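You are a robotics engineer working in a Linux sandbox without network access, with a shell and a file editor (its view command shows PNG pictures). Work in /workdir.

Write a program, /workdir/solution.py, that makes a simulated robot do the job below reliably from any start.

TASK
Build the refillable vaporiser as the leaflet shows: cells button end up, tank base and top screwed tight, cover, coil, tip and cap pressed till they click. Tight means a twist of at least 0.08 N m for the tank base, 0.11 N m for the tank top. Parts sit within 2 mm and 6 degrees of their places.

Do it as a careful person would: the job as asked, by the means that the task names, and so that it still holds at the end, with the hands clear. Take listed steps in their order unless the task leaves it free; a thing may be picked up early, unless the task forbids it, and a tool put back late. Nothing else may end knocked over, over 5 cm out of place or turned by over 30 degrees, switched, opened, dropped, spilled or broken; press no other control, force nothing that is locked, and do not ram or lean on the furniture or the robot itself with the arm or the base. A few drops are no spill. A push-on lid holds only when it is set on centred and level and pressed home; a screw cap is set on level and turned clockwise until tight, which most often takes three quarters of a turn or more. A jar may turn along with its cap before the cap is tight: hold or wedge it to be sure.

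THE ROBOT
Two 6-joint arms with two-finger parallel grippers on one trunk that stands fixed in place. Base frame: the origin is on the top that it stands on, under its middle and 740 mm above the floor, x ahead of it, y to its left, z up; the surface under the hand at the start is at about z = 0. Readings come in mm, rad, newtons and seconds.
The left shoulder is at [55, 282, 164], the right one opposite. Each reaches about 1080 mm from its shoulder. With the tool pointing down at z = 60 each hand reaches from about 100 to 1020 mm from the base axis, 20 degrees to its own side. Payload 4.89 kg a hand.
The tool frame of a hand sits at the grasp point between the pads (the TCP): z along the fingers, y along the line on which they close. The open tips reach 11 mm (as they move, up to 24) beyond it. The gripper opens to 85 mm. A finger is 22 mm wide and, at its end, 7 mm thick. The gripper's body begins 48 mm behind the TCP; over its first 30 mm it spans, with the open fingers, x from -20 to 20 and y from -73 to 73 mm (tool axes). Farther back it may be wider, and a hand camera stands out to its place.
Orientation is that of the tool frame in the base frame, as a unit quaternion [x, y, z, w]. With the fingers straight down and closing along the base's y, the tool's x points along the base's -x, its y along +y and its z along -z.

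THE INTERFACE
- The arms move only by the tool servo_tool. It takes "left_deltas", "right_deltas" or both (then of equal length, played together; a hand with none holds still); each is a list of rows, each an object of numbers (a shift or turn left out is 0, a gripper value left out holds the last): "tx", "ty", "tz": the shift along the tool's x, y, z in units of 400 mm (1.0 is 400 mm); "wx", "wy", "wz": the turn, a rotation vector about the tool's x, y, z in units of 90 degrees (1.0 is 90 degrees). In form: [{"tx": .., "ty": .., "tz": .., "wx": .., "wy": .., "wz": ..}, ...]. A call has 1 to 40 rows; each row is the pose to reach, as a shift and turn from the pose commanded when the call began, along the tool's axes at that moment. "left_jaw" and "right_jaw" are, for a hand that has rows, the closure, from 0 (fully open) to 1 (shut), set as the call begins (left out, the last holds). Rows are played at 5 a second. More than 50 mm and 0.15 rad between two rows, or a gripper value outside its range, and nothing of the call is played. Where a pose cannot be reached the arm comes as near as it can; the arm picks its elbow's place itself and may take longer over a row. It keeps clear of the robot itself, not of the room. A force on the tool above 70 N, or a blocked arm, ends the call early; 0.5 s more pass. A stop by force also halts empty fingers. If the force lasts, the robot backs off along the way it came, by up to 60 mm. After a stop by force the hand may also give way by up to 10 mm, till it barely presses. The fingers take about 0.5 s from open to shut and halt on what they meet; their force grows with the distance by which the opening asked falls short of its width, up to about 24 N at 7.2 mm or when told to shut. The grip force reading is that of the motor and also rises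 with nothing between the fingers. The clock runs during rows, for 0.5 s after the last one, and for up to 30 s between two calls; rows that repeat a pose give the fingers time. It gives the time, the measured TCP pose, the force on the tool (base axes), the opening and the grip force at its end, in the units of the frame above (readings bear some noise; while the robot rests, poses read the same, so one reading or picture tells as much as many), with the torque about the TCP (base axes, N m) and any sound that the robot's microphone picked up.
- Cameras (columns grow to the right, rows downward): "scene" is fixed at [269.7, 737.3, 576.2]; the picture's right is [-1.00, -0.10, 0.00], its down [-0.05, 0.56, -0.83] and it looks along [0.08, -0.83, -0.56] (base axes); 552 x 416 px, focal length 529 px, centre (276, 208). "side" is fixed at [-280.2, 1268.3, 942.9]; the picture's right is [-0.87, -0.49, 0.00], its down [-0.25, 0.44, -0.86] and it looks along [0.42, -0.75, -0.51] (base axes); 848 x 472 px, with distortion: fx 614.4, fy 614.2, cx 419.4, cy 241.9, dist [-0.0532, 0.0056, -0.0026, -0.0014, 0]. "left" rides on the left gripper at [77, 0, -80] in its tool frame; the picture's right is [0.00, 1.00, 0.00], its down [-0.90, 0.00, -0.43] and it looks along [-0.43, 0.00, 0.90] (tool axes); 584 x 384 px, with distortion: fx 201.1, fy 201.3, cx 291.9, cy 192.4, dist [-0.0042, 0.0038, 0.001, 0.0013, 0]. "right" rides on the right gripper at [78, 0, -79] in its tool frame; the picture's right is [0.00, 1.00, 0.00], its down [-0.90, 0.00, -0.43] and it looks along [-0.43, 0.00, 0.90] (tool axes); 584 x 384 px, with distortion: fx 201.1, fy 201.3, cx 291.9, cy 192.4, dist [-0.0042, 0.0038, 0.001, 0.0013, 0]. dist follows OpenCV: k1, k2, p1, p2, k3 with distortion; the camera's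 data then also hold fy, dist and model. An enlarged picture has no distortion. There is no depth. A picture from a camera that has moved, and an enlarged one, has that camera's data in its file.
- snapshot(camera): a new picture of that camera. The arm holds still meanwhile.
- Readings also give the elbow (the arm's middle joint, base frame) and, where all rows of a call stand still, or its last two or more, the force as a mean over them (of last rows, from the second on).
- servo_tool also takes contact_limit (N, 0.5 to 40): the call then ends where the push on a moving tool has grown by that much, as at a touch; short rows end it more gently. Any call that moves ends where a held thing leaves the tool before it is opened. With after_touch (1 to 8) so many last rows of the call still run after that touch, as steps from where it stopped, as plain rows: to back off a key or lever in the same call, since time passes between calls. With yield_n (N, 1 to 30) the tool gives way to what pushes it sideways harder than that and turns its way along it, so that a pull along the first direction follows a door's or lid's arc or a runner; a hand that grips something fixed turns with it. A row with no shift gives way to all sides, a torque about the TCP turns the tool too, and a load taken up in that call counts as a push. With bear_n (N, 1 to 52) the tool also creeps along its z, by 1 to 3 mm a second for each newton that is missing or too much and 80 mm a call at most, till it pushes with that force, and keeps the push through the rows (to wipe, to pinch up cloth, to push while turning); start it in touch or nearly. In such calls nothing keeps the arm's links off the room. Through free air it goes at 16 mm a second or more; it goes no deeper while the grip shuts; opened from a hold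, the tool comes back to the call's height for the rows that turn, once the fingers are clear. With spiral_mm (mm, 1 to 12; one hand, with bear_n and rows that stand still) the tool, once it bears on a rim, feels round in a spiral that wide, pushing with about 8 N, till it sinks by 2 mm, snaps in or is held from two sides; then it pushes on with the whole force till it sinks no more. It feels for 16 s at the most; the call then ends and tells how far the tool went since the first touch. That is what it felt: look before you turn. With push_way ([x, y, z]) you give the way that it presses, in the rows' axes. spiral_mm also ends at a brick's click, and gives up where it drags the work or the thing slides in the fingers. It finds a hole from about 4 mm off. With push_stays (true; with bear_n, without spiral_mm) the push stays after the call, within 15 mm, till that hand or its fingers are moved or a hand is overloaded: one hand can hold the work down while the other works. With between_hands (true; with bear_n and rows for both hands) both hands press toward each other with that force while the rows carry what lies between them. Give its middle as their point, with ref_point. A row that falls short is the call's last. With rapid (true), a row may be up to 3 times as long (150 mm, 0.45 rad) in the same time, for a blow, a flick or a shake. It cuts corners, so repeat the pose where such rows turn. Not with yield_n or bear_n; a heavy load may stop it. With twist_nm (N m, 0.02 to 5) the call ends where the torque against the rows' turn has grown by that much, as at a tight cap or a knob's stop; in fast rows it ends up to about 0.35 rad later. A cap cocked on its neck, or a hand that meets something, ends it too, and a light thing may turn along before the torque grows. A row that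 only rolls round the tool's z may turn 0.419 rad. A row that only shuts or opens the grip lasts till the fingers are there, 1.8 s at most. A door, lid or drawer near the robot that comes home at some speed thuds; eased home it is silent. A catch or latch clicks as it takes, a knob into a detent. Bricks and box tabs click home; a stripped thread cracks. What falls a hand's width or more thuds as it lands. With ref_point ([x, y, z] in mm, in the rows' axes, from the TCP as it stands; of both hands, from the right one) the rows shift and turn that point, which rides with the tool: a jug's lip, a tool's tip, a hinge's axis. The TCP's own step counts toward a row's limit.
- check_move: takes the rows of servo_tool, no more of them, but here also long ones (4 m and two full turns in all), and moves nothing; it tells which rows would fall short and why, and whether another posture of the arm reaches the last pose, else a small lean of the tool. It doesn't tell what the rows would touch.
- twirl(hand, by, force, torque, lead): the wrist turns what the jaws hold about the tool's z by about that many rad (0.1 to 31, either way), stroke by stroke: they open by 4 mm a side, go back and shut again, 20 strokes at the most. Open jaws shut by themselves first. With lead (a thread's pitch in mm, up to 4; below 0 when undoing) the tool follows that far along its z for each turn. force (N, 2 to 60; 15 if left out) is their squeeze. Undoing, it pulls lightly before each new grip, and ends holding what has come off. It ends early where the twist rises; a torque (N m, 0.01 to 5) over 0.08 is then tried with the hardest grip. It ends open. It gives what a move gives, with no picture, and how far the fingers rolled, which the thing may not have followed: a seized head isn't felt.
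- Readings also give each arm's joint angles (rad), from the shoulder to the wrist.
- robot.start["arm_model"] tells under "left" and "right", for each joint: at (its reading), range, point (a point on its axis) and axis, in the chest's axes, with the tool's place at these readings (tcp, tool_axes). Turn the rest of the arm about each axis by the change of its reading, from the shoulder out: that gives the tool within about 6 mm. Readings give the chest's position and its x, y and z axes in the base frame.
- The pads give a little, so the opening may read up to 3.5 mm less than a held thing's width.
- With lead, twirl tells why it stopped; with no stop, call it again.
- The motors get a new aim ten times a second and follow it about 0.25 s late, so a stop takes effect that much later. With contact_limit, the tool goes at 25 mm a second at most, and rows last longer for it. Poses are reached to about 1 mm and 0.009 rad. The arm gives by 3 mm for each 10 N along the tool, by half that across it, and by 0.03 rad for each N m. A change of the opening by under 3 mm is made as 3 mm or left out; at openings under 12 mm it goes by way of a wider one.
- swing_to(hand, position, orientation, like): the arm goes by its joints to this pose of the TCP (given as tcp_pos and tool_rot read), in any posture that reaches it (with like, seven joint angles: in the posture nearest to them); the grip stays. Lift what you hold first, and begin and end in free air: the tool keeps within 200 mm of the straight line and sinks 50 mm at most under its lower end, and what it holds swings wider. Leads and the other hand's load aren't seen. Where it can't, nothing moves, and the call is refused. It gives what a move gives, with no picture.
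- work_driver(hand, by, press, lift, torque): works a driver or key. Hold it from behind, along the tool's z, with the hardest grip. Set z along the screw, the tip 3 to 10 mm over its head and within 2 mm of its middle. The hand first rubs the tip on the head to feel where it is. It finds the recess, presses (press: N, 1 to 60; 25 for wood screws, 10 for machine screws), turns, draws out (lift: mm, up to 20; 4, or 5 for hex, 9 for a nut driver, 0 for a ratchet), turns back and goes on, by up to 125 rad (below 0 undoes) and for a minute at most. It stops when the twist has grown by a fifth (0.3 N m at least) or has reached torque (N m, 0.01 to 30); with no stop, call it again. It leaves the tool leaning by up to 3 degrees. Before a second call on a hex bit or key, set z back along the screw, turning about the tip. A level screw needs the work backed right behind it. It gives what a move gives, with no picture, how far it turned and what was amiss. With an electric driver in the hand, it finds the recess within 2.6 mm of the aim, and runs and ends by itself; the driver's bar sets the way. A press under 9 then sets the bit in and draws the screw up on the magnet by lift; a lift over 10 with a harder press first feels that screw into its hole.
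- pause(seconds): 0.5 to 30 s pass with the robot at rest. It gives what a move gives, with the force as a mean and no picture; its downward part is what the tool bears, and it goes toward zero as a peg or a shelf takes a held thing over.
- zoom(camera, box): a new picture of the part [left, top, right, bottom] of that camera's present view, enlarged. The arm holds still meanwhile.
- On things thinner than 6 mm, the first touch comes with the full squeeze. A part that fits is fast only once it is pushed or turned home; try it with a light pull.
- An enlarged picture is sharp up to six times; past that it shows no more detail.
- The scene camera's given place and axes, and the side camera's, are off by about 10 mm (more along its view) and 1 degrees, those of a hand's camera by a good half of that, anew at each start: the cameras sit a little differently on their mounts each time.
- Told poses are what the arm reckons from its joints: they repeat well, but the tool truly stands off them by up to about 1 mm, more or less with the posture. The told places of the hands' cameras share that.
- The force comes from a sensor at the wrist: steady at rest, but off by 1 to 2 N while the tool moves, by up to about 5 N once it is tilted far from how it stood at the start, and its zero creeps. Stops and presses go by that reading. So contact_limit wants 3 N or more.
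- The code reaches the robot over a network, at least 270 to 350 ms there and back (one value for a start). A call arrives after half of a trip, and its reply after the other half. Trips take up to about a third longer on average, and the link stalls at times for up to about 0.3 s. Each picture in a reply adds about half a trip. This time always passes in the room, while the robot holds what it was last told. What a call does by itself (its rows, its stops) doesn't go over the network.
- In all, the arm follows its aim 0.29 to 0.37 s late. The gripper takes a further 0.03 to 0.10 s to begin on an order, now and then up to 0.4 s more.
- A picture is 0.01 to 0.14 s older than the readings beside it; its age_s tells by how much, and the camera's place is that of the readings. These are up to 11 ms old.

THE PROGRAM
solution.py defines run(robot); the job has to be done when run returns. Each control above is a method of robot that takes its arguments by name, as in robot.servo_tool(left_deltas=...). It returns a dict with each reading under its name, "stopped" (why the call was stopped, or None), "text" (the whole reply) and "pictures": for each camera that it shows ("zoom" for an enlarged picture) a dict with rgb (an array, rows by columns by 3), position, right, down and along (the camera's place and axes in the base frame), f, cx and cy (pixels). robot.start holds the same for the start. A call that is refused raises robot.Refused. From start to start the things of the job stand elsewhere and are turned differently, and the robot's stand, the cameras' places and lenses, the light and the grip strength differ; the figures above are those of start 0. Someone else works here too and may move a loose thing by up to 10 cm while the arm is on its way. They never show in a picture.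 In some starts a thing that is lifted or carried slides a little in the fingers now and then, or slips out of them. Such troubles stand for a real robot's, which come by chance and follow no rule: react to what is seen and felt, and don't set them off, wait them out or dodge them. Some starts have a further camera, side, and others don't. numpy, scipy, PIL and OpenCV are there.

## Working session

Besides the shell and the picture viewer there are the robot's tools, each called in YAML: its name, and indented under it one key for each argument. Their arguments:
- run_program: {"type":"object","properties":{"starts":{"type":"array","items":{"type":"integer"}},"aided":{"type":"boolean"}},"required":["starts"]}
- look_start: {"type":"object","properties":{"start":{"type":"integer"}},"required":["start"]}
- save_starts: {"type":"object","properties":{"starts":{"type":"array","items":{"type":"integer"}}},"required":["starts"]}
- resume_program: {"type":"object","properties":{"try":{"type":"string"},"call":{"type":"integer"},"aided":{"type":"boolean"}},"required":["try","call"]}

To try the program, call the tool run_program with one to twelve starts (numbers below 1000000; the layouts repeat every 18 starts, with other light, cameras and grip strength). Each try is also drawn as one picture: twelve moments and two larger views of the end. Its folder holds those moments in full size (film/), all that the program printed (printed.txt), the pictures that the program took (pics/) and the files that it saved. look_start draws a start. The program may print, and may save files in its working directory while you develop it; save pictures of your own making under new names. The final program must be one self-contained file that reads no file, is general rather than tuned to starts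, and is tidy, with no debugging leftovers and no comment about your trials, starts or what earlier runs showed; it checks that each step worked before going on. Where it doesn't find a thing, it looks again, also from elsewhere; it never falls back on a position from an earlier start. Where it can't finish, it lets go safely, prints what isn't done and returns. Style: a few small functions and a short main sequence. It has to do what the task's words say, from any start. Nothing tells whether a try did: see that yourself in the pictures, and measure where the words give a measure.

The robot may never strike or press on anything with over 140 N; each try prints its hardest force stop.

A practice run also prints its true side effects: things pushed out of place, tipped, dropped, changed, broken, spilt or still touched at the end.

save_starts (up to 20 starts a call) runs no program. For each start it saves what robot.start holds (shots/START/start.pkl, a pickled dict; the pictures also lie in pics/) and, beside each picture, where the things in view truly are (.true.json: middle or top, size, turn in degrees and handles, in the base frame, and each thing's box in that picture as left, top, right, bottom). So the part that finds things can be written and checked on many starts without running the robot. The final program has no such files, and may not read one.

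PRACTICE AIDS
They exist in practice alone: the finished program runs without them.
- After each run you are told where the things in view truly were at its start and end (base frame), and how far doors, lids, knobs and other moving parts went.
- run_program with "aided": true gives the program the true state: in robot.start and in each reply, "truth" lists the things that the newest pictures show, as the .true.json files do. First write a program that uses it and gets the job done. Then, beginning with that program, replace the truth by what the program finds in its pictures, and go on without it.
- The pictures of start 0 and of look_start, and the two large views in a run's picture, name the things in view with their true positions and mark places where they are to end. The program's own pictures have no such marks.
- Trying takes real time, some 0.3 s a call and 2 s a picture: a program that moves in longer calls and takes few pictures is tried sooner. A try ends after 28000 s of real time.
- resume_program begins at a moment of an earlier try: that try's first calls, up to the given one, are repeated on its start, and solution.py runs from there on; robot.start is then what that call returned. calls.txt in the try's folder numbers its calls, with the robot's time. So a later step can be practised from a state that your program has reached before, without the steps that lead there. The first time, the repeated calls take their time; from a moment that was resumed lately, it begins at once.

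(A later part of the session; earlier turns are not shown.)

View /tmp/v.png

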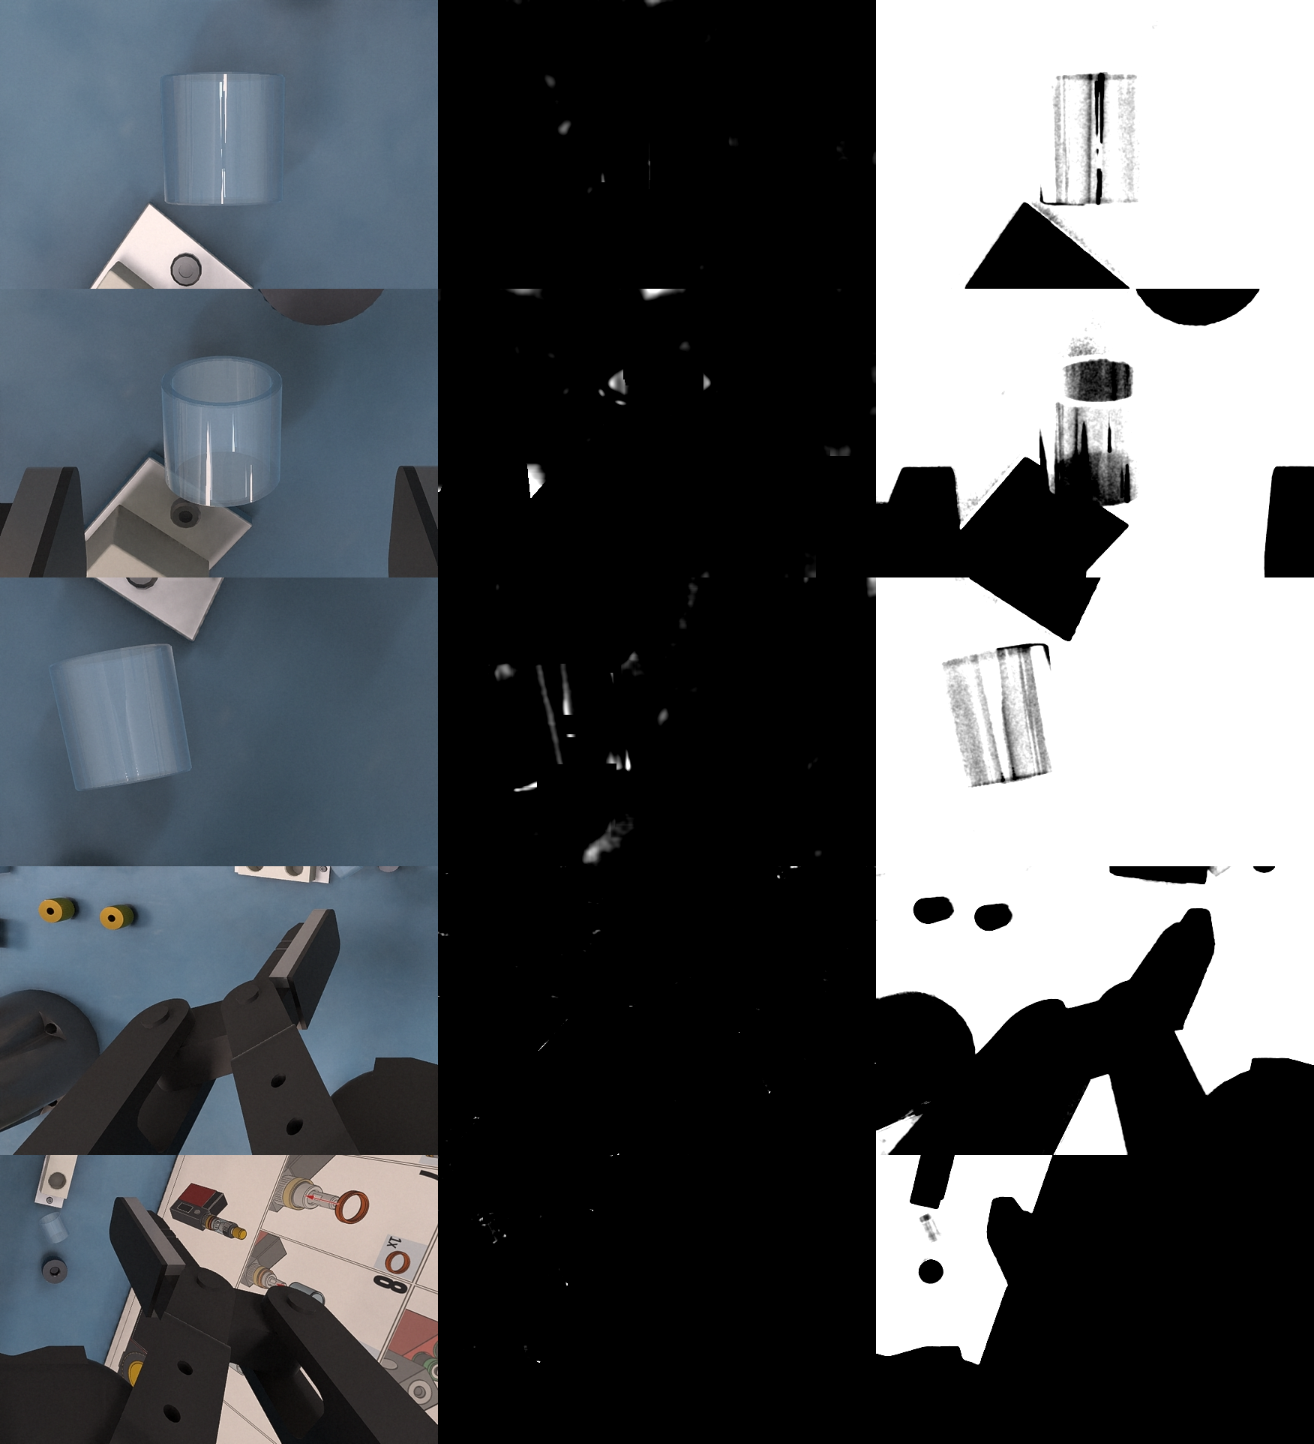

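```bash
cd /workdir; wc -l src/*.py; cat src/10_geometry.py src/20_parts.py src/30_arm.py
```

```text
   88 src/10_geometry.py
  236 src/20_parts.py
   87 src/30_arm.py
  262 src/40_vision.py
   84 src/45_chart.py
  231 src/50_motion.py
  207 src/60_planning.py
  128 src/70_looking.py
  199 src/80_skills.py
   95 src/90_main.py
 1617 total
"""Builds the refillable vaporiser of the leaflet. Lengths are in mm, angles in rad."""
import copy
import itertools
import re
from dataclasses import dataclass, field
from functools import cached_property

import cv2
import numpy as np
from numpy.linalg import inv, norm
from scipy import ndimage
from scipy.optimize import least_squares
from scipy.spatial import cKDTree
from scipy.spatial.transform import Rotation

X, Y, Z = np.eye(3)
DEG = np.pi / 180


class Setback(Exception):
    """A step went wrong in a way that a new look and a new try may mend."""


# ------------------------------------------------------------------ geometry

def vec(*values):
    return np.array(values, float)


def unit(v):
    return v / (norm(v, axis=-1, keepdims=True) + 1e-12)


def turn(rotation_vector):
    return cv2.Rodrigues(np.asarray(rotation_vector, float))[0]


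def rotation_vector(R):
    return Rotation.from_matrix(R).as_rotvec()


def angle_between(a, b):
    return np.arccos(np.clip(unit(a) @ unit(b), -1, 1))


def pose(place=(0, 0, 0), axes=np.eye(3)):
    T = np.eye(4)
    T[:3, :3], T[:3, 3] = axes, place
    return T


def carry(T, points):
    return points @ T[:3, :3].T + T[:3, 3]


def shifted(T, shift):
    return pose(shift) @ T


def turned(T, rotation, pivot):
    return pose(pivot, turn(rotation)) @ pose(-pivot) @ T


def heading(yaw, pitch=0.0):
    """Axes of a tool that points down and leans by pitch, its camera trailing."""
    return turn(yaw * Z) @ turn(-pitch * Y) @ np.diag([-1.0, 1.0, -1.0])


def yaw_of(direction):
    return np.arctan2(direction[1], direction[0])


def circle(count):
    return np.arange(count) * 2 * np.pi / count


def thinned(rows, count):
    """At most so many of the rows, spread evenly but without a pattern."""
    return rows[(np.arange(count) * 0.618034 % 1 * len(rows)).astype(int)] if len(rows) > count else rows


def between(a, b, step, turn_step=0.13):
    """Poses on the straight way from a to b, without a."""
    shift, rotation = b[:3, 3] - a[:3, 3], rotation_vector(b[:3, :3] @ a[:3, :3].T)
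    count = int(max(norm(shift) / step, norm(rotation) / turn_step)) + 1
    return [pose(a[:3, 3] + k * shift, turn(k * rotation) @ a[:3, :3]) for k in np.arange(1, count + 1) / count]


# --------------------------------------------------------------------- parts

class Turned:
    """A solid of revolution. Outside and bore are lists of (radius, height), from below upward."""

    def __init__(self, outside, bore=((0, 0),), at=(0, 0, 0), opaque=True):
        self.outside, self.bore, self.at, self.opaque = vec(*outside), vec(*bore), vec(*at), opaque

    def raised(self, shift):
        return Turned(self.outside, self.bore, self.at + shift, self.opaque)

    def contains(self, points):
        p = points - self.at
        r, z = np.hypot(p[..., 0], p[..., 1]), p[..., 2]
        outer = np.interp(z, self.outside[:, 1], self.outside[:, 0], left=0, right=0)
        return (r < outer) & (r >= np.interp(z, self.bore[:, 1], self.bore[:, 0]))

    def lines(self, eye):
        """Its circles, and its flanks as seen from the eye, as lists of points."""
        found = []
        for r, z in np.vstack([self.outside, self.bore]):
            a = np.linspace(0, 2 * np.pi, int(6 * r) + 1)
            found.append(np.c_[r * np.cos(a), r * np.sin(a), np.full(len(a), z)])
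        eye = eye - self.at
        for (r0, z0), (r1, z1) in zip(self.outside, self.outside[1:]):
            if z1 - z0 > 1.5 and r0 == r1 and r0 < norm(eye[:2]):
                for a in yaw_of(eye) + np.arccos(r0 / norm(eye[:2])) * vec(1, -1):
                    found.append(np.linspace(*(vec(r0 * np.cos(a), r0 * np.sin(a), z) for z in (z0, z1)), int(z1 - z0) + 1))
        return [line + self.at for line in found]

    def skin(self):
        heights = np.union1d(self.outside[:, 1], np.arange(self.outside[0, 1], self.outside[-1, 1], 3))
        rings = np.vstack([self.outside, np.c_[np.interp(heights, self.outside[:, 1], self.outside[:, 0]), heights]])
        return self.at + vec(*[(r * np.cos(a), r * np.sin(a), z) for r, z in rings for a in circle(24)])


class Block:
    """A box between two corners."""
    opaque = True

    def __init__(self, low, high):
        self.low, self.high = vec(*low), vec(*high)

    def raised(self, shift):
        return Block(self.low + shift, self.high + shift)

    def contains(self, points):
        return ((points > self.low) & (points < self.high)).all(-1)

    def lines(self, eye):
        corners = np.unique(vec(*itertools.product(*zip(self.low, self.high))), axis=0)
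        return [np.linspace(a, b, int(norm(a - b) / 1.5) + 2)
                for a, b in itertools.combinations(corners, 2) if (a != b).sum() == 1]

    def skin(self):
        grid = vec(*itertools.product(*(np.linspace(a, b, int((b - a) / 3) + 2) for a, b in zip(self.low, self.high))))
        return grid[~self.contains(grid)]


def ring(inner, outer, height, chamfer):
    return Turned([(outer - chamfer, 0), (outer, chamfer), (outer, height - chamfer), (outer - chamfer, height)],
                  [(inner + chamfer, 0), (inner, chamfer), (inner, height - chamfer), (inner + chamfer, height)])


class Mark:
    """The rim of a hole in a block: a circle, or a slot where it is stretched along x."""
    opaque = False

    def __init__(self, radius, at, stretch=0.0):
        self.radius, self.at, self.stretch = radius, vec(*at), stretch

    def raised(self, shift):
        return Mark(self.radius, self.at + shift, self.stretch)

    def contains(self, points):
        return np.zeros(points.shape[:-1], bool)

    def lines(self, eye):
        a = np.linspace(-np.pi / 2, np.pi / 2, int(3 * self.radius) + 1)
        half = np.c_[self.stretch + self.radius * np.cos(a), self.radius * np.sin(a), 0 * a]
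        half = np.vstack([half, np.linspace(half[-1], -half[0], int(2 * self.stretch) + 1)[1:]])
        return [self.at + half, self.at - half]

    def skin(self):
        return np.zeros((0, 3))


def outline(pieces, eye, screens=()):
    """The edge points of a shape that the eye can see, and their directions."""
    lines = [line for piece in pieces for line in piece.lines(eye) if len(line) > 1]
    points = np.vstack([(line[1:] + line[:-1]) / 2 for line in lines])
    ways = unit(np.vstack([np.diff(line, axis=0) for line in lines]))
    rays = points[:, None] + unit(eye - points)[:, None] * np.geomspace(0.5, 120, 34)[:, None]
    hidden = np.zeros(len(points), bool)
    for piece, into in [(piece, np.eye(4)) for piece in pieces] + list(screens):
        if piece.opaque:
            hidden |= piece.contains(carry(into, rays)).any(1)
    return points[~hidden], ways[~hidden]


@dataclass(eq=False)
class Part:
    """A part of the kit. Its frame lies at the middle of its foot, z up as it is built in."""
    name: str
    pieces: list
    colour: str
    seat: tuple = (0, 0, 0)         # where its foot ends, in the body's frame
    width: float = 0                # between the pads
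    grip: float = 0                 # height of the fingertips over its foot
    squeeze: float = 9              # by how much the jaws are asked to undercut the width
    slack: float = 3                # how far over its seat it may rest once it has entered
    tamp: float = 0                 # the jaws' opening for pressing it down
    clicks: bool = False
    twist: float = 0                # N m to screw it to
    tilts: tuple = (0, 90, 180)     # degrees, at which it can rest on the bench
    post: float = 0                 # height of the post that it is stored on
    patches: tuple = ()             # (colour, block) where it has another colour
    place: np.ndarray = None        # its pose on the bench, once it is found
    measured: bool = False          # whether that pose is from a close look
    laid: bool = False              # whether it lies on its seat
    mistaken: list = field(default_factory=list)        # places where it seemed to be and wasn't

    def __post_init__(self):
        self.skin = np.vstack([piece.skin() for piece in self.pieces])
        self.height = self.skin[:, 2].max()
        self.middle = Z * self.height / 2
        self.size = norm(self.skin - self.middle, axis=1).max()
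        self.round = not isinstance(self.pieces[0], Block)
        self.seat = vec(*self.seat)
        self.headings = 24 if self.seat[0] == STACK else 2      # at which the fingers can bring it to its seat
        self.silhouettes = {}

    def absorb(self, part):
        self.pieces = self.pieces + [piece.raised(part.seat) for piece in part.pieces]
        self.__post_init__()

    def contains(self, points):
        return np.any([piece.contains(points) for piece in self.pieces], 0)

    def gripped_at(self):
        return (self.grip + fingertip(self.width)) * Z

    def girth(self):
        """Points a millimetre apart on its axis, or on that of its first block, where it is widest."""
        first = self.pieces[0]
        if not self.round:
            return (first.low + first.high) * (.5, .5, 0) + np.arange(first.high[2])[:, None] * Z
        widest = first.outside[first.outside[:, 0] == first.outside[:, 0].max(), 1]
        return np.arange(widest.min(), widest.max() + .1)[:, None] * Z

    def top(self):
        return carry(self.place, self.skin)[:, 2].max()

    def outposts(self, T):
        """A few points of its skin, at the pose T."""
        return carry(T, thinned(self.skin, 40))

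    def resting(self, spot, axes, level=0.0):
        """Its pose with these axes and its middle over the spot."""
        T = pose(vec(*spot[:2], 0) - axes @ self.middle, axes)
        return shifted(T, (level - carry(T, self.skin)[:, 2].min()) * Z)

    def rests(self, spot):
        """The ways in which it may rest at a spot."""
        ways = [(0, 0, self.post)] * (self.post > 0)
        for tilt in self.tilts:
            count = 1 if self.round and tilt % 180 == 0 else 12 if self.size < 30 else 24
            ways += [(yaw, tilt * DEG, 0) for yaw in circle(count)]
        return [self.resting(spot, turn(yaw * Z) @ turn(tilt * (Y if self.round else X)), level) for yaw, tilt, level in ways]

    def looks(self, eye):
        """For each colour that the eye should see on it, that colour's weight and points; and points just beside it."""
        yaw = yaw_of(eye)
        key = round(angle_between(eye - self.middle, Z), 1), 0 if self.round else round(yaw * 6) / 6
        if key not in self.silhouettes:
            self.silhouettes[key] = self.silhouette(turn(key[1] * Z) @ turn(key[0] * Y))
        groups, beside = self.silhouettes[key]
        spin = turn((key[1] - yaw) * self.round * Z)
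        return [(colour, weight, group @ spin) for colour, weight, group in groups], beside @ spin

    def silhouette(self, axes):
        steps = np.linspace(-1.25, 1.25, 41) * self.size
        plane = steps[:, None, None] * axes[:, 0] + steps[:, None] * axes[:, 1]
        depths = np.linspace(-self.size, self.size, 60)[:, None]
        rays = self.middle + plane[:, :, None] + unit(plane - 260 * axes[:, 2])[:, :, None] * depths
        inside = self.contains(rays)
        hit = inside.any(2)
        points = rays[hit][np.arange(hit.sum()), inside[hit].argmax(1)]
        colours = np.full(len(points), self.colour, object)
        for colour, block in self.patches:
            colours[block.contains(points)] = colour
        groups = [(colour, np.sqrt(count), thinned(points[colours == colour], 40))
                  for colour in sorted(set(colours) - {None}) if (count := (colours == colour).sum()) > 3]
        beside = ndimage.binary_dilation(hit, iterations=3) & ~ndimage.binary_dilation(hit, iterations=2)
        return groups, thinned(self.middle + plane[beside], 40)


def band(colour, low, high):
    return colour, Block((-50, -50, low), (50, 50, high))


BAYS, STACK = (-28.0, -4.5), 25.8


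def make_kit():
    """The body, and the other parts in the leaflet's order."""
    body = [Block((-42, -16, 0), (9, 16, 60)), Block((9.6, -16, 0), (42, 16, 76)),
            Mark(11, (STACK, 0, 76)), Mark(5.1, (STACK, 0, 76))] + [Mark(10.5, (x, 0, 60)) for x in BAYS]
    cell = [Turned([(8.3, 0), (9, .7), (9, 53.5), (9, 59.5), (9, 63.2), (8.3, 64), (7, 64), (4, 64), (4, 65)])]
    cover = [Block((-25.4, -16, 0), (25.4, 16, 14.5)), Block((-24.5, -15.1, 15.4), (24.5, 15.1, 15.4)), Mark(11, (0, 0, 0), stretch=11.8)]
    base = [Turned([(2.4, 0), (3.1, .7), (3.1, 4.5), (15, 4.5), (15, 14), (14.5, 14.5), (12.5, 14.5), (12.5, 21.1), (11.4, 21.5),
                    (11.4, 29.6), (10.5, 30.5)], [(0, 19), (6.2, 19), (6.2, 29.4), (7.3, 30.5)])]
    coil = [Turned([(5.2, 0), (6, .8), (6, 3.3), (6, 4.3), (6, 7), (6, 26), (5.1, 27)], [(0, 20), (3.1, 20), (3.1, 27)])]
    tube = [Turned([(14, 0), (14, 26)], [(11.6, 0), (11.6, 26)], opaque=False)]
    top = [Turned([(9, 0), (9, 8.5), (11.4, 8.5), (11.4, 12), (15, 12), (15, 23.4), (14.4, 24)],
                  [(7.2, 0), (6.2, 1), (6.2, 9), (0, 9), (0, 17), (5.2, 17), (5.2, 22.9), (6.3, 24)])]
    tip = [Turned([(4.3, 0), (5, .7), (5, 6), (7.5, 6), (7.5, 21.2), (6.7, 22)], [(2.6, 0), (2.6, 21.1), (3.5, 22)])]
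    cap = [Turned([(10.25, 0), (10.25, 12.6), (8.8, 14)], [(7.8, 0), (7.8, 12), (0, 12)])]
    cells = [Part(name, cell, "green", (x, 0, 6.3), 18, 55, patches=[band("dark", 53.5, 59.5), band(None, 62, 66)])
             for name, x in zip(("first cell", "second cell"), BAYS)]
    return [
        Part("body", body, "dark", tilts=(0,), patches=[("red", Block((-50, -50, -1), (9, 50, 60))), band(None, 76.5, 200)]),
        *cells,
        Part("cover", cover, "dark", (-16.5, 0, 60), 32, 4, slack=4, clicks=True),
        Part("tank base", base, "grey", (STACK, 0, 71.5), 25, 15.5, slack=6, twist=.15, tilts=(0, 21, 90, 103, 180),
             patches=[band("yellow", -1, 4.4)]),
        Part("air ring", [ring(12.8, 15.3, 7, .5)], "yellow", (STACK, 0, 86), 30.6, 1.2, tamp=26.5, tilts=(0,), post=14),
        Part("coil", coil, "grey", (STACK, 0, 92), 12, 13, slack=4, clicks=True, patches=[band("yellow", -1, 7)]),
        Part("seal ring", [ring(11.6, 14.4, 3.6, .9)], "orange", (STACK, 0, 93), 28.8, 0, squeeze=1.5, slack=4,
             tamp=25.5, tilts=(0,), post=14),
        Part("tube", tube, "glass", (STACK, 0, 96.6), 28, 12, tamp=20, tilts=(0, 90), patches=[band("table", -1, 25)]),
        Part("tank top", top, "dark", (STACK, 0, 111), 30, 13, slack=7, twist=.17, tilts=(0, 63, 90, 180)),
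        Part("drip tip", tip, "grey", (STACK, 0, 129), 15, 9, slack=4, clicks=True),
        Part("dust cap", cap, "yellow", (STACK, 0, 140), 20.5, 3, squeeze=2.5, slack=6, clicks=True)]


# ------------------------------------------------------- the arms' geometry

SHOULDER = vec(60, -420, 164)
JOINT_LOW = vec(-2.9, -1.55, 0.25, -1.05, 0.35, -2.98)
JOINT_HIGH = vec(2.9, 1.85, 2.74, 4.65, 2.75, 2.98)
POLE = vec(*[(-0.25 * (z - 90), 0, z, 26) for z in range(110, 1000, 25)])        # spheres: x, y, z, radius
STAND = vec((0, 0, 15, 58), (0, 0, 55, 45), (60, -420, 0, 76), (60, 420, 0, 76), *POLE,
            *[(x, 0, 88, 30) for x in range(-110, 51, 20)])


def arm_spheres(joints, side):
    """For rows of joint angles: spheres (x, y, z, radius) that fill the arm, and the tool's poses."""
    pan, lift, elbow, wrist, bend, roll = (angle[:, None] for angle in np.atleast_2d(joints).T)
    out, inward = np.cos(pan) * X + np.sin(pan) * Y, np.cos(pan) * Y - np.sin(pan) * X
    droop = lift + elbow - wrist
    link = np.cos(droop) * out - np.sin(droop) * Z
    along = np.sin(bend) * np.cross(inward, link) + np.cos(bend) * inward
    across = -np.cos(roll) * link - np.sin(roll) * np.cross(along, link)
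    upper = 425 * (np.sin(lift) * out + np.cos(lift) * Z)
    fore = 392 * (np.sin(lift + elbow) * out + np.cos(lift + elbow) * Z)
    knee = SHOULDER + 7 * inward + upper
    hub = knee + fore + 127 * inward + 100 * link
    spheres = ([(SHOULDER + k * inward, 66) for k in (0, 70, 140)] + [(SHOULDER - 90 * Z + 0 * out, 64)]
               + [(SHOULDER + 138 * inward + k * upper, 56) for k in np.arange(1, 8) / 8]
               + [(knee + k * inward, 61) for k in (5, 70, 135)] + [(knee + k * fore, 45) for k in np.arange(1, 9) / 9]
               + [(knee + fore + k * inward, 47) for k in (-15, 35, 85, 130)] + [(hub - k * link, 47) for k in (50, 120)]
               + [(hub + k * along, 46) for k in (-15, 35, 85)])
    mirror = vec(1, -side, 1)
    tool = np.tile(np.eye(4), (len(out), 1, 1))
    tool[:, :3, 0], tool[:, :3, 2], tool[:, :3, 3] = across * mirror, along * mirror, (hub + 242 * along) * mirror
    tool[:, :3, 1] = np.cross(tool[:, :3, 2], tool[:, :3, 0])
    return np.stack([np.c_[at * mirror, np.full(len(out), r)] for at, r in spheres], 1), tool


def joints_for(tool, side, limited=True):
    """The joint angles (elbow up) for a pose of the tool, or None."""
    mirror = vec(1, -side, 1)
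    across, along = tool[:3, 0] * mirror, tool[:3, 2] * mirror
    hub = tool[:3, 3] * mirror - 242 * along - SHOULDER
    reach = np.sqrt(max(hub[0] ** 2 + hub[1] ** 2 - 134 ** 2, 0))
    pan = yaw_of(hub) - np.arctan2(134, reach)
    out, inward = vec(np.cos(pan), np.sin(pan), 0), vec(-np.sin(pan), np.cos(pan), 0)
    droop = np.arctan2(-along @ out, -along[2])
    link = np.cos(droop) * out - np.sin(droop) * Z
    far, high = reach - 100 * np.cos(droop), hub[2] + 100 * np.sin(droop)
    elbow = np.arccos(np.clip((far ** 2 + high ** 2 - 425 ** 2 - 392 ** 2) / (2 * 425 * 392), -1, 1))
    lift = np.arctan2(far, high) - np.arctan2(392 * np.sin(elbow), 425 + 392 * np.cos(elbow))
    roll = np.arctan2(-across @ np.cross(along, link), -across @ link)
    joints = vec(pan, lift, elbow, lift + elbow - droop, angle_between(along, inward), roll)
    return joints if not limited or (reach > 60 and (joints > JOINT_LOW).all() and (joints < JOINT_HIGH).all()) else None


def fingertip(opening):
    """How far the fingertips reach beyond the grasp point."""
    return np.sqrt(57.5 ** 2 - (opening / 2 - 5.7) ** 2) - 33


def pad_spheres(opening):
    return vec(*[(x, side * (opening / 2 + 3.4), fingertip(opening) - back, 3.8)
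                 for x in (-7.5, -2.5, 2.5, 7.5) for side in (-1, 1) for back in (3.5, 9, 15, 24, 33)])


def hand_spheres(opening):
    """Camera, palm and finger links, in the tool's frame."""
    y, z = opening / 2, fingertip(opening)
    half = ([(0, 25, -68, 24), (0, 54, -84, 22)] + [(x, y + 10, z - back, 6) for x in (-3, 3) for back in (19, 27, 35)]
            + [(0, y + 16 + k * (40 - y), z - 48 - k * (z + 16), 16) for k in (0, .33, .67, 1)]
            + [(x, y + 8, z - 52, 13) for x in (-8, 8)])
    return vec((83, 0, -92, 33), (50, 0, -125, 18), (0, 0, -120, 44), (0, 0, -88, 40),
               *half, *[(x, -y, z, r) for x, y, z, r in half])


def finger_blocks(opening):
    y, z = opening / 2, fingertip(opening)
    return [Block((-11.5, low, -60), (11.5, low + 12, z + .5)) for low in (y - .3, -y - 11.7)]


def spheres_at(tools, spheres):
    places = np.einsum("nij,kj->nki", tools[:, :3, :3], spheres[:, :3]) + tools[:, None, :3, 3]
    return np.dstack([places, np.broadcast_to(spheres[:, 3], places.shape[:2])])


def gap_between(a, b):
    """The least gap between two sets of spheres, for each row."""
    return (norm(a[..., :, None, :3] - b[..., None, :, :3], axis=-1) - a[..., :, None, 3] - b[..., None, :, 3]).min((-1, -2))
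```

```bash
cd /workdir; cat src/40_vision.py src/45_chart.py
```

```text
# ------------------------------------------------------------------ pictures

LENS_LEAN = 25.5 * DEG
LOOKING_DISTANCE, LOOKING_OPENING = 215, 45
NOMINAL_MOUNT = pose((77, 0, -80), turn(-LENS_LEAN * Y) @ turn(np.pi / 2 * Z))
HUES = {"red": (-34, 16), "orange": (-4, 9), "yellow": (18, 11), "green": (125, 28)}     # degrees: middle, half width


def ramp(value, nothing, all_of_it):
    return np.clip((value - nothing) / (all_of_it - nothing), 0, 1)


def sample(image, pixels):
    flat = np.resize(pixels.astype(np.float32).reshape(-1, 2), (pixels.size // 2048 + 1, 1024, 2))
    values = cv2.remap(image, flat, None, cv2.INTER_LINEAR, borderMode=cv2.BORDER_REPLICATE)
    return values.reshape(-1, *image.shape[2:])[:pixels.size // 2].reshape(*pixels.shape[:-1], *image.shape[2:])


def tints(rgb):
    """How warm, how green and how light each pixel is. The first two don't change with the exposure."""
    red, green, blue = np.moveaxis(np.log(cv2.GaussianBlur(np.float32(rgb), (0, 0), 0.8) + 10), -1, 0)
    return red - blue, green - (red + blue) / 2, (red + green + blue) / 3


def colour_maps(rgb, table_tint, pixels_per_mm):
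    """For each colour's name, how clearly each pixel shows it, from 0 to 1."""
    warm, green, light = tints(rgb)
    hue, vivid = np.arctan2(green, warm) / DEG, ramp(np.hypot(warm, green), .15, .3)
    maps = {name: vivid * ramp(abs(hue - middle), half + 3, half - 3) for name, (middle, half) in HUES.items()}
    table = ramp(warm / table_tint[0], .5, .7) * ramp(abs(green - table_tint[1]), .16, .1) * ramp(light, 3.4, 3.7)
    blurred = cv2.GaussianBlur(light, (0, 0), max(0.8, 0.5 * pixels_per_mm))
    window, fringe = (np.ones((int(mm * pixels_per_mm) | 1,) * 2, np.uint8) for mm in (7, 5))
    ridge = cv2.morphologyEx(blurred, cv2.MORPH_TOPHAT, window)
    glass = ramp(ridge, .025, .08) * (cv2.erode(table, fringe) > .3)
    grey = np.clip(1 - table - sum(maps.values()), 0, 1)
    lighter = light - np.percentile(light[table >= min(table.max(), .9)], 70)
    dark = np.maximum(grey * ramp(lighter, .3, .1), ramp(lighter, -.6, -.9) * (1 - maps["green"]) * (1 - maps["red"]))
    maps.update(table=table, glass=glass, grey=grey, dark=dark)
    return {name: np.uint8(255 * values) for name, values in maps.items()}


class View:
    """A picture from a hand's camera, with the robot as it stood at that time."""

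    def __init__(self, picture, hand):
        self.rgb, self.focal = np.asarray(picture["rgb"]), picture["f"]
        self.centre = vec(picture["cx"], picture["cy"]) - 0.5
        self.hand, self.tool, self.opening, self.grasp = hand, hand.tool, hand.opening, hand.grasp
        self.screens = np.vstack([hand.spheres(), hand.other.spheres(), STAND])
        self.size = vec(*self.rgb.shape[1::-1])
        self.blurs = {}

    @property
    def camera(self):
        return self.tool @ self.hand.mount

    @cached_property
    def maps(self):
        return colour_maps(self.rgb, self.hand.bench.tint, self.focal / max(self.camera[2, 3], 200))

    @cached_property
    def unscreened(self):
        """A coarse mask of the pixels in which the robot doesn't show."""
        grid = np.moveaxis(np.mgrid[0:self.size[1]:4, 0:self.size[0]:4][::-1], 0, -1)
        rays = unit(np.dstack([(grid - self.centre) / self.focal, np.ones(grid.shape[:2])]))
        middles, radii = carry(inv(self.camera), self.screens[:, :3]), self.screens[:, 3] + 3
        outside = norm(middles, axis=1) > radii + 5
        limits = np.sqrt(norm(middles[outside], axis=1) ** 2 - radii[outside] ** 2)
        return np.float32((rays @ middles[outside].T < limits).all(-1))

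    def screen(self, spheres=np.zeros((0, 4))):
        """Adds spheres through which it doesn't see, and has the mask drawn anew."""
        self.screens = np.vstack([self.screens, spheres])
        vars(self).pop("unscreened", None)

    def pixels(self, in_camera):
        return self.centre + self.focal * in_camera[..., :2] / np.maximum(in_camera[..., 2:], 1)

    def project(self, points):
        return self.pixels(carry(inv(self.camera), points))

    def shows(self, pixels):
        return ((pixels > 1) & (pixels < self.size - 2)).all(-1)

    def shows_freely(self, pixels):
        return self.shows(pixels) & (sample(self.unscreened, pixels / 4) > .9)

    def share(self, colour, pixels):
        return sample(self.maps[colour], pixels) / np.float32(255)

    def colours(self, pixels, blur):
        if blur not in self.blurs:
            self.blurs[blur] = cv2.GaussianBlur(np.sqrt(self.rgb + np.float32(8)) * 20, (0, 0), blur)
        return sample(self.blurs[blur], pixels)

    def trace(self, pieces, in_camera):
        """The visible edge points of a shape, their pixels and their normals in the picture."""
        in_tool = self.hand.mount @ in_camera
        screens = [(block, in_tool) for block in finger_blocks(self.opening)]
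        if self.grasp is not None and self.grasp.part.pieces is not pieces:
            screens += [(piece, inv(self.grasp.hold) @ in_tool) for piece in self.grasp.part.pieces]
        points, ways = outline(pieces, inv(in_camera)[:3, 3], screens)
        pixels = self.pixels(carry(in_camera, points))
        normals = unit(self.pixels(carry(in_camera, points + 0.1 * ways)) - pixels)[:, ::-1] * (1, -1)
        return points, pixels, normals

    def nearest_edges(self, pixels, normals, reach):
        """How far along each normal the nearest clear edge lies, and how clear it is (0 to 1)."""
        steps = np.arange(-reach - 1, reach + 1.1, 0.5)
        rays = pixels[:, None] + normals[:, None] * steps[:, None]
        profile = sum(self.colours(rays + k * normals[:, None, ::-1] * (1, -1), 1.0) for k in (-1.5, 0, 1.5)) / 3
        slope = norm(profile[:, 2:] - profile[:, :-2], axis=2)
        before, at, after, steps = slope[:, :-2], slope[:, 1:-1], slope[:, 2:], steps[2:-2]
        clear = ((at >= before) & (at > after)) * at ** 2 / (at ** 2 + 9)
        best = np.arange(len(at)), np.argmax(clear * at ** 0.25 * np.exp(-(steps / reach) ** 2), 1)
        finer = 0.25 * (after - before)[best] / np.maximum((2 * at - before - after)[best], 1e-6)
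        return steps[best[1]] + np.clip(finer, -.25, .25), clear[best] * self.shows(pixels)


# ------------------------------------------------------------ fitting shapes

class Sight:
    """How a part at about a given pose should show in a view. It rates stacks of poses near that one, from 0 to 1."""

    def __init__(self, view, part, T):
        self.view, self.part, self.in_camera = view, part, inv(view.camera) @ T

    @cached_property
    def edges(self):
        points, _, normals = self.view.trace(self.part.pieces, self.in_camera)
        return thinned(points, 120), thinned(normals, 120)

    @cached_property
    def looks(self):
        return self.part.looks(inv(self.in_camera)[:3, 3])

    def pixels(self, points, poses):
        poses = inv(self.view.camera) @ poses
        return self.view.pixels(points @ poses[:, :3, :3].transpose(0, 2, 1) + poses[:, None, :3, 3])

    def rate_edges(self, poses, grain):
        points, normals = self.edges
        if len(points) < 10:
            return np.zeros(len(poses))
        pixels = self.pixels(points, poses)
        blur = max(1.0, round(0.5 * grain * self.view.focal / norm(self.in_camera[:3, 3])))
        across, along = (norm(self.view.colours(pixels + way * blur, blur) - self.view.colours(pixels - way * blur, blur), axis=-1)
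                         for way in (normals, normals[:, ::-1] * (1, -1)))
        return (np.maximum(across - along, 0) / (across + 6) * self.view.shows(pixels)).mean(1)

    def rate_colours(self, poses):
        def share(colour, points):
            return self.view.share(colour, self.pixels(points, poses)).mean(1)
        groups, beside = self.looks
        if not groups or not len(beside):
            return np.zeros(len(poses))
        logs = [np.log(share(colour, points) + .02) for colour, _, points in groups]
        within = np.exp(np.average(logs, 0, [weight for _, weight, _ in groups]))
        return within * (1 - share(self.part.colour, beside))


def around(T, pivot, reach, count, turns=(0,), axes=(X, Y)):
    """A stack of poses near T: shifted within reach along two axes, and turned about the third."""
    steps = np.linspace(-reach, reach, count)
    shifts = np.zeros((count * count, 4, 4))
    shifts[:, :3, 3] = vec(*itertools.product(steps, steps)) @ vec(*axes)
    return np.vstack([turned(T, angle * np.cross(*axes), carry(T, pivot)) + shifts for angle in turns])


def search(views, part, T, reach, turning=0.0, by_colour=True, axes=(X, Y)):
    """The pose near T, in the plane of two axes, at which the part's edges and colours fit best, and its rating."""
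    sights = [Sight(view, part, T) for view in views]
    while reach > 0.4:
        poses = around(T, part.middle, reach, 7, np.unique(np.linspace(-turning, turning, 5)), axes)
        ratings = np.mean([sight.rate_edges(poses, reach / 3) * (sight.rate_colours(poses) if by_colour else 1)
                           for sight in sights], 0)
        T, reach, turning = poses[ratings.argmax()], reach / 2.5, turning / 2.5
    return T, ratings.max()


def nudged(T, change, pivot=np.zeros(3)):
    """T after a shift and a turn (three numbers each, in the outer axes) about one of its own points."""
    return shifted(turned(T, change[3:6], carry(T, pivot)), change[:3])


def fit(views, part, guess, leeway, frame=np.eye(4), lowest=-1, pivot=None):
    """Lays the part's edges, from a height upward, on those of the pictures, within a leeway along the frame's axes.
    Returns its pose, and the share of its edges that the pictures bear out."""
    def placed(x):
        return frame @ nudged(inv(frame) @ guess, x * leeway, part.middle if pivot is None else pivot)

    def misfit(x):
        rows, T = [x], placed(x)
        for view, points, edges, normals, clear in matches:
            miss = ((view.project(carry(T, points)) - edges) * normals).sum(1)
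            rows.append(clear * miss / np.sqrt((1 + abs(miss)) * len(miss) / 150))
        return np.concatenate(rows)
    x = np.zeros(6)
    for reach in (6, 4, 2.5, 2):
        matches, borne = [], [[0]]
        for view in views:
            traced = view.trace(part.pieces, inv(view.camera) @ placed(x))
            points, pixels, normals = (rows[traced[0][:, 2] > lowest] for rows in traced)
            if len(points) > 10:
                offsets, clear = view.nearest_edges(pixels, normals, reach)
                matches.append((view, points, pixels + normals * offsets[:, None], normals, clear))
                borne.append(clear * (abs(offsets) < 1.3))
        x = least_squares(misfit, x, max_nfev=8).x
    return placed(x), np.concatenate(borne).mean()


def views_of(views, point, radius):
    """The views that show a ball round the point most nearly."""
    rim = point + radius * np.vstack([np.eye(3), -np.eye(3)])
    whole = [view for view in views if view.shows_freely(view.project(rim)).sum() >= 5]
    return sorted(whole, key=lambda view: norm(view.camera[:3, 3] - point))[:4]


def identify(views, part, spots, reach):
    """The ways in which the part may rest near one of the spots, with their ratings, best first."""
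    guesses = []
    for spot in spots:
        chosen = views_of(views, vec(*spot[:2], part.height / 2), part.size / 2)
        for T in part.rests(spot) if chosen else ():
            poses = around(T, part.middle, reach, int(np.clip(reach * 12 / part.size, 7, 17)) | 1)
            ratings = np.mean([Sight(view, part, T).rate_colours(poses) for view in chosen], 0)
            guesses.append((ratings.max() * len(chosen) / (len(chosen) + .7), poses[ratings.argmax()], chosen))
    guesses.sort(key=lambda guess: -guess[0])
    found, tried, axis = [], [], 2 if part.round else 0
    for first, T, chosen in guesses:
        alike = any(norm((T - S)[:2, 3]) < part.size / 2 and abs(T - S)[2].max() < .01 and T[:3, axis] @ S[:3, axis] > .9
                    for S in tried)
        if first > guesses[0][0] / 2.5 and not alike and len(tried) < 40:
            tried.append(T)
            upright = abs(T[2, 2]) > .99 and part.round
            T, rating = search(chosen, part, T, 3 + part.size / 12, 0 if upright else min(.3, 10 / part.size))
            doubts = sum(norm(T[:2, 3] - spot[:2]) < 20 for spot in part.mistaken) + 0.4 * (T[2, 2] < .99)
            found.append((T, rating * 0.6 ** doubts * len(chosen) / (len(chosen) + .7)))
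    return sorted(found, key=lambda pair: -pair[1]) or [(None, 0.0)]


def calibrate(hand, views, part, spot):
    """Finds how the camera sits on the hand, from where the views see the middle of a part that stands near the spot.
    Returns the part's pose and the number of views that agree on it."""
    def misfit(x, height):
        hand.mount = nudged(NOMINAL_MOUNT, x[:6] * vec(5, 5, 6, .01, .01, .01))
        misses = [(view.project(x[6:]) - pixel) / view.focal * 1e5 / norm(view.camera[:3, 3] - x[6:]) for view, pixel in seen]
        return np.r_[x[:6], np.ravel(misses) / np.sqrt(1 + np.ravel(misses) ** 2 / 8), (x[8] - height[0]) / height[1]]
    seen = []
    for view in views:
        T, rating = identify([view], part, [spot], 20)[0]
        if rating > .1:
            seen.append((view, view.project(carry(fit([view], part, T, vec(3, 3, 10, 0, 0, 0), view.camera)[0], part.middle))))
    x = least_squares(misfit, np.r_[np.zeros(6), spot[:2], 10], args=[(10, 30)]).x
    T = min(part.rests(x[6:]), key=lambda T: abs(carry(T, part.middle)[2] - x[8]))
    result = least_squares(misfit, x, args=[(carry(T, part.middle)[2], .3)])
    misses = misfit(result.x, (0, 1))[6:-1].reshape(-1, 2)
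    for view in views:
        view.screen()
    return shifted(T, (result.x[6:] - x[6:]) * (1, 1, 0)), (norm(misses, axis=1) < 1.6).sum()


# ------------------------------------------------------- charting the bench

def grid(step):
    """Points of the bench top, by x and y."""
    x, y = np.mgrid[-120:800:step, -760:640:step].astype(np.float32)
    return np.dstack([x, y, 0 * x])


def gather(views, colour, points):
    """For each view, how clearly it shows the colour at each point; NaN where it doesn't show the point."""
    shown = np.full((len(views), *points.shape[:-1]), np.nan, np.float32)
    for view, values in zip(views, shown):
        pixels = view.project(points)
        free = view.shows_freely(pixels)
        values[free] = view.share(colour, pixels[free])
    return shown


def table_tint(views):
    points = grid(10)[18:48, 45:105]
    pixels = [(view, (seen := view.project(points))[view.shows_freely(seen)]) for view in views]
    return np.median(np.vstack([sample(np.dstack(tints(view.rgb)[:2]), at) for view, at in pixels]), 0)


def table_behind(views, points):
    """How clearly any view sees the table through each point; NaN where none shows the point."""
    return np.fmax.reduce(gather(views, "table", points))


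def chart_room(bench, views):
    """Finds the bench's edges and the leaflets that lean on it."""
    top = grid(4)
    seen = table_behind(views, top)
    table = ndimage.binary_opening(seen > .5, np.ones((7, 7)))
    bench.front_edge = top[table.sum(1) > .6 * np.isfinite(seen).sum(1), 0, 0].min() + 8
    bench.back_wall = top[table.sum(1) > 10, 0, 0].max() - 12
    bench.right_wall = top[0, table.sum(0) > 10, 1].min() + 12
    holes = sum(table_behind(views, top + z * vec(BOARD_SLOPE, 0, 1)) > .5 for z in (15, 40, 70, 100, 140, 180))
    board = (table_behind(views, top + 2 * Z) < .5) & (holes < 2) & (top[..., 0] > 300)
    board = ndimage.binary_opening(board, np.ones((3, 5)))
    board = ndimage.binary_propagation(ndimage.binary_opening(board, np.ones((3, 45))), mask=board)
    edge = np.where(board, top[..., 0] - 3, 2000).min(0)
    edge[edge > ndimage.minimum_filter1d(edge, 41) + 40] = 2000       # shade beside a leaflet
    bench.rows, bench.board_edge = top[0, :, 1], ndimage.minimum_filter1d(edge, 7)


def distance_to(parts, points):
    """How far each point lies from the parts, seen from above."""
    shadows = [carry(part.place, part.skin)[:, :2] for part in parts if part.place is not None]
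    return cKDTree(np.vstack(shadows + [vec(0, 0)])).query(points[..., :2], distance_upper_bound=200)[0]


def chart_clutter(bench, views):
    """Finds what else stands on the bench, layer by layer: space is free where a view sees the table through it."""
    for view, part in itertools.product(views, bench.parts):
        if part.place is not None:
            view.screen(np.insert(part.outposts(part.place), 3, part.size / 6, axis=1))
    top, clutter = grid(4), []
    taken = (table_behind(views, top + 2 * Z) < .5) & bench.holds(top)
    from_robot = np.min([norm(top - foot * (1, 1, 0), axis=2) for foot in (0 * X, SHOULDER, SHOULDER * (1, -1, 1))], 0)
    posted = [part for part in bench.parts if part.post and part.place is not None and part.place[2, 3] > 5]
    allowed = (ndimage.binary_dilation(taken, iterations=3) & (from_robot > 115)
               & (distance_to(bench.parts, top) > 9) & (distance_to(posted, top) > 17))
    taken = ndimage.binary_opening(taken & allowed, np.ones((2, 2)))
    for height in (2, 8, 14, 20, 28, 38, 50, 65, 80, 95, 110, 125):
        taken = ndimage.binary_dilation(taken) & allowed
        taken[taken] = np.nan_to_num(table_behind(views, top[taken] + height * Z), nan=height < 25) < .5
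        clutter.append(top[taken] + height * Z)
    bench.clutter = np.vstack(clutter)


def likely_spots(bench, views, part, colour):
    """The places where the views agree on a patch of a colour of the part that no other part accounts for."""
    points = grid(3)
    spread = min(part.size / 2.2, 12) / 3
    score = np.zeros(points.shape[:2], np.float32)
    for height in {part.height if colour == "glass" else 8 if part.size < 50 else 30, part.post + 3 if part.post else 8}:
        shown = gather(views, colour, points + height * Z)
        mean = np.nansum(shown, 0) / (np.isfinite(shown).sum(0) + .5)
        score = np.maximum(score, ndimage.gaussian_filter(mean, spread) - ndimage.gaussian_filter(mean, 2.5 * spread))
    peaks = (score == ndimage.maximum_filter(score, 7)) & (score > 0.01) & bench.holds(points) & (points[..., 1] < 470)
    spots = points[peaks][np.argsort(-score[peaks])]
    return spots[distance_to([other for other in bench.parts if other is not part], spots) > 8]
```

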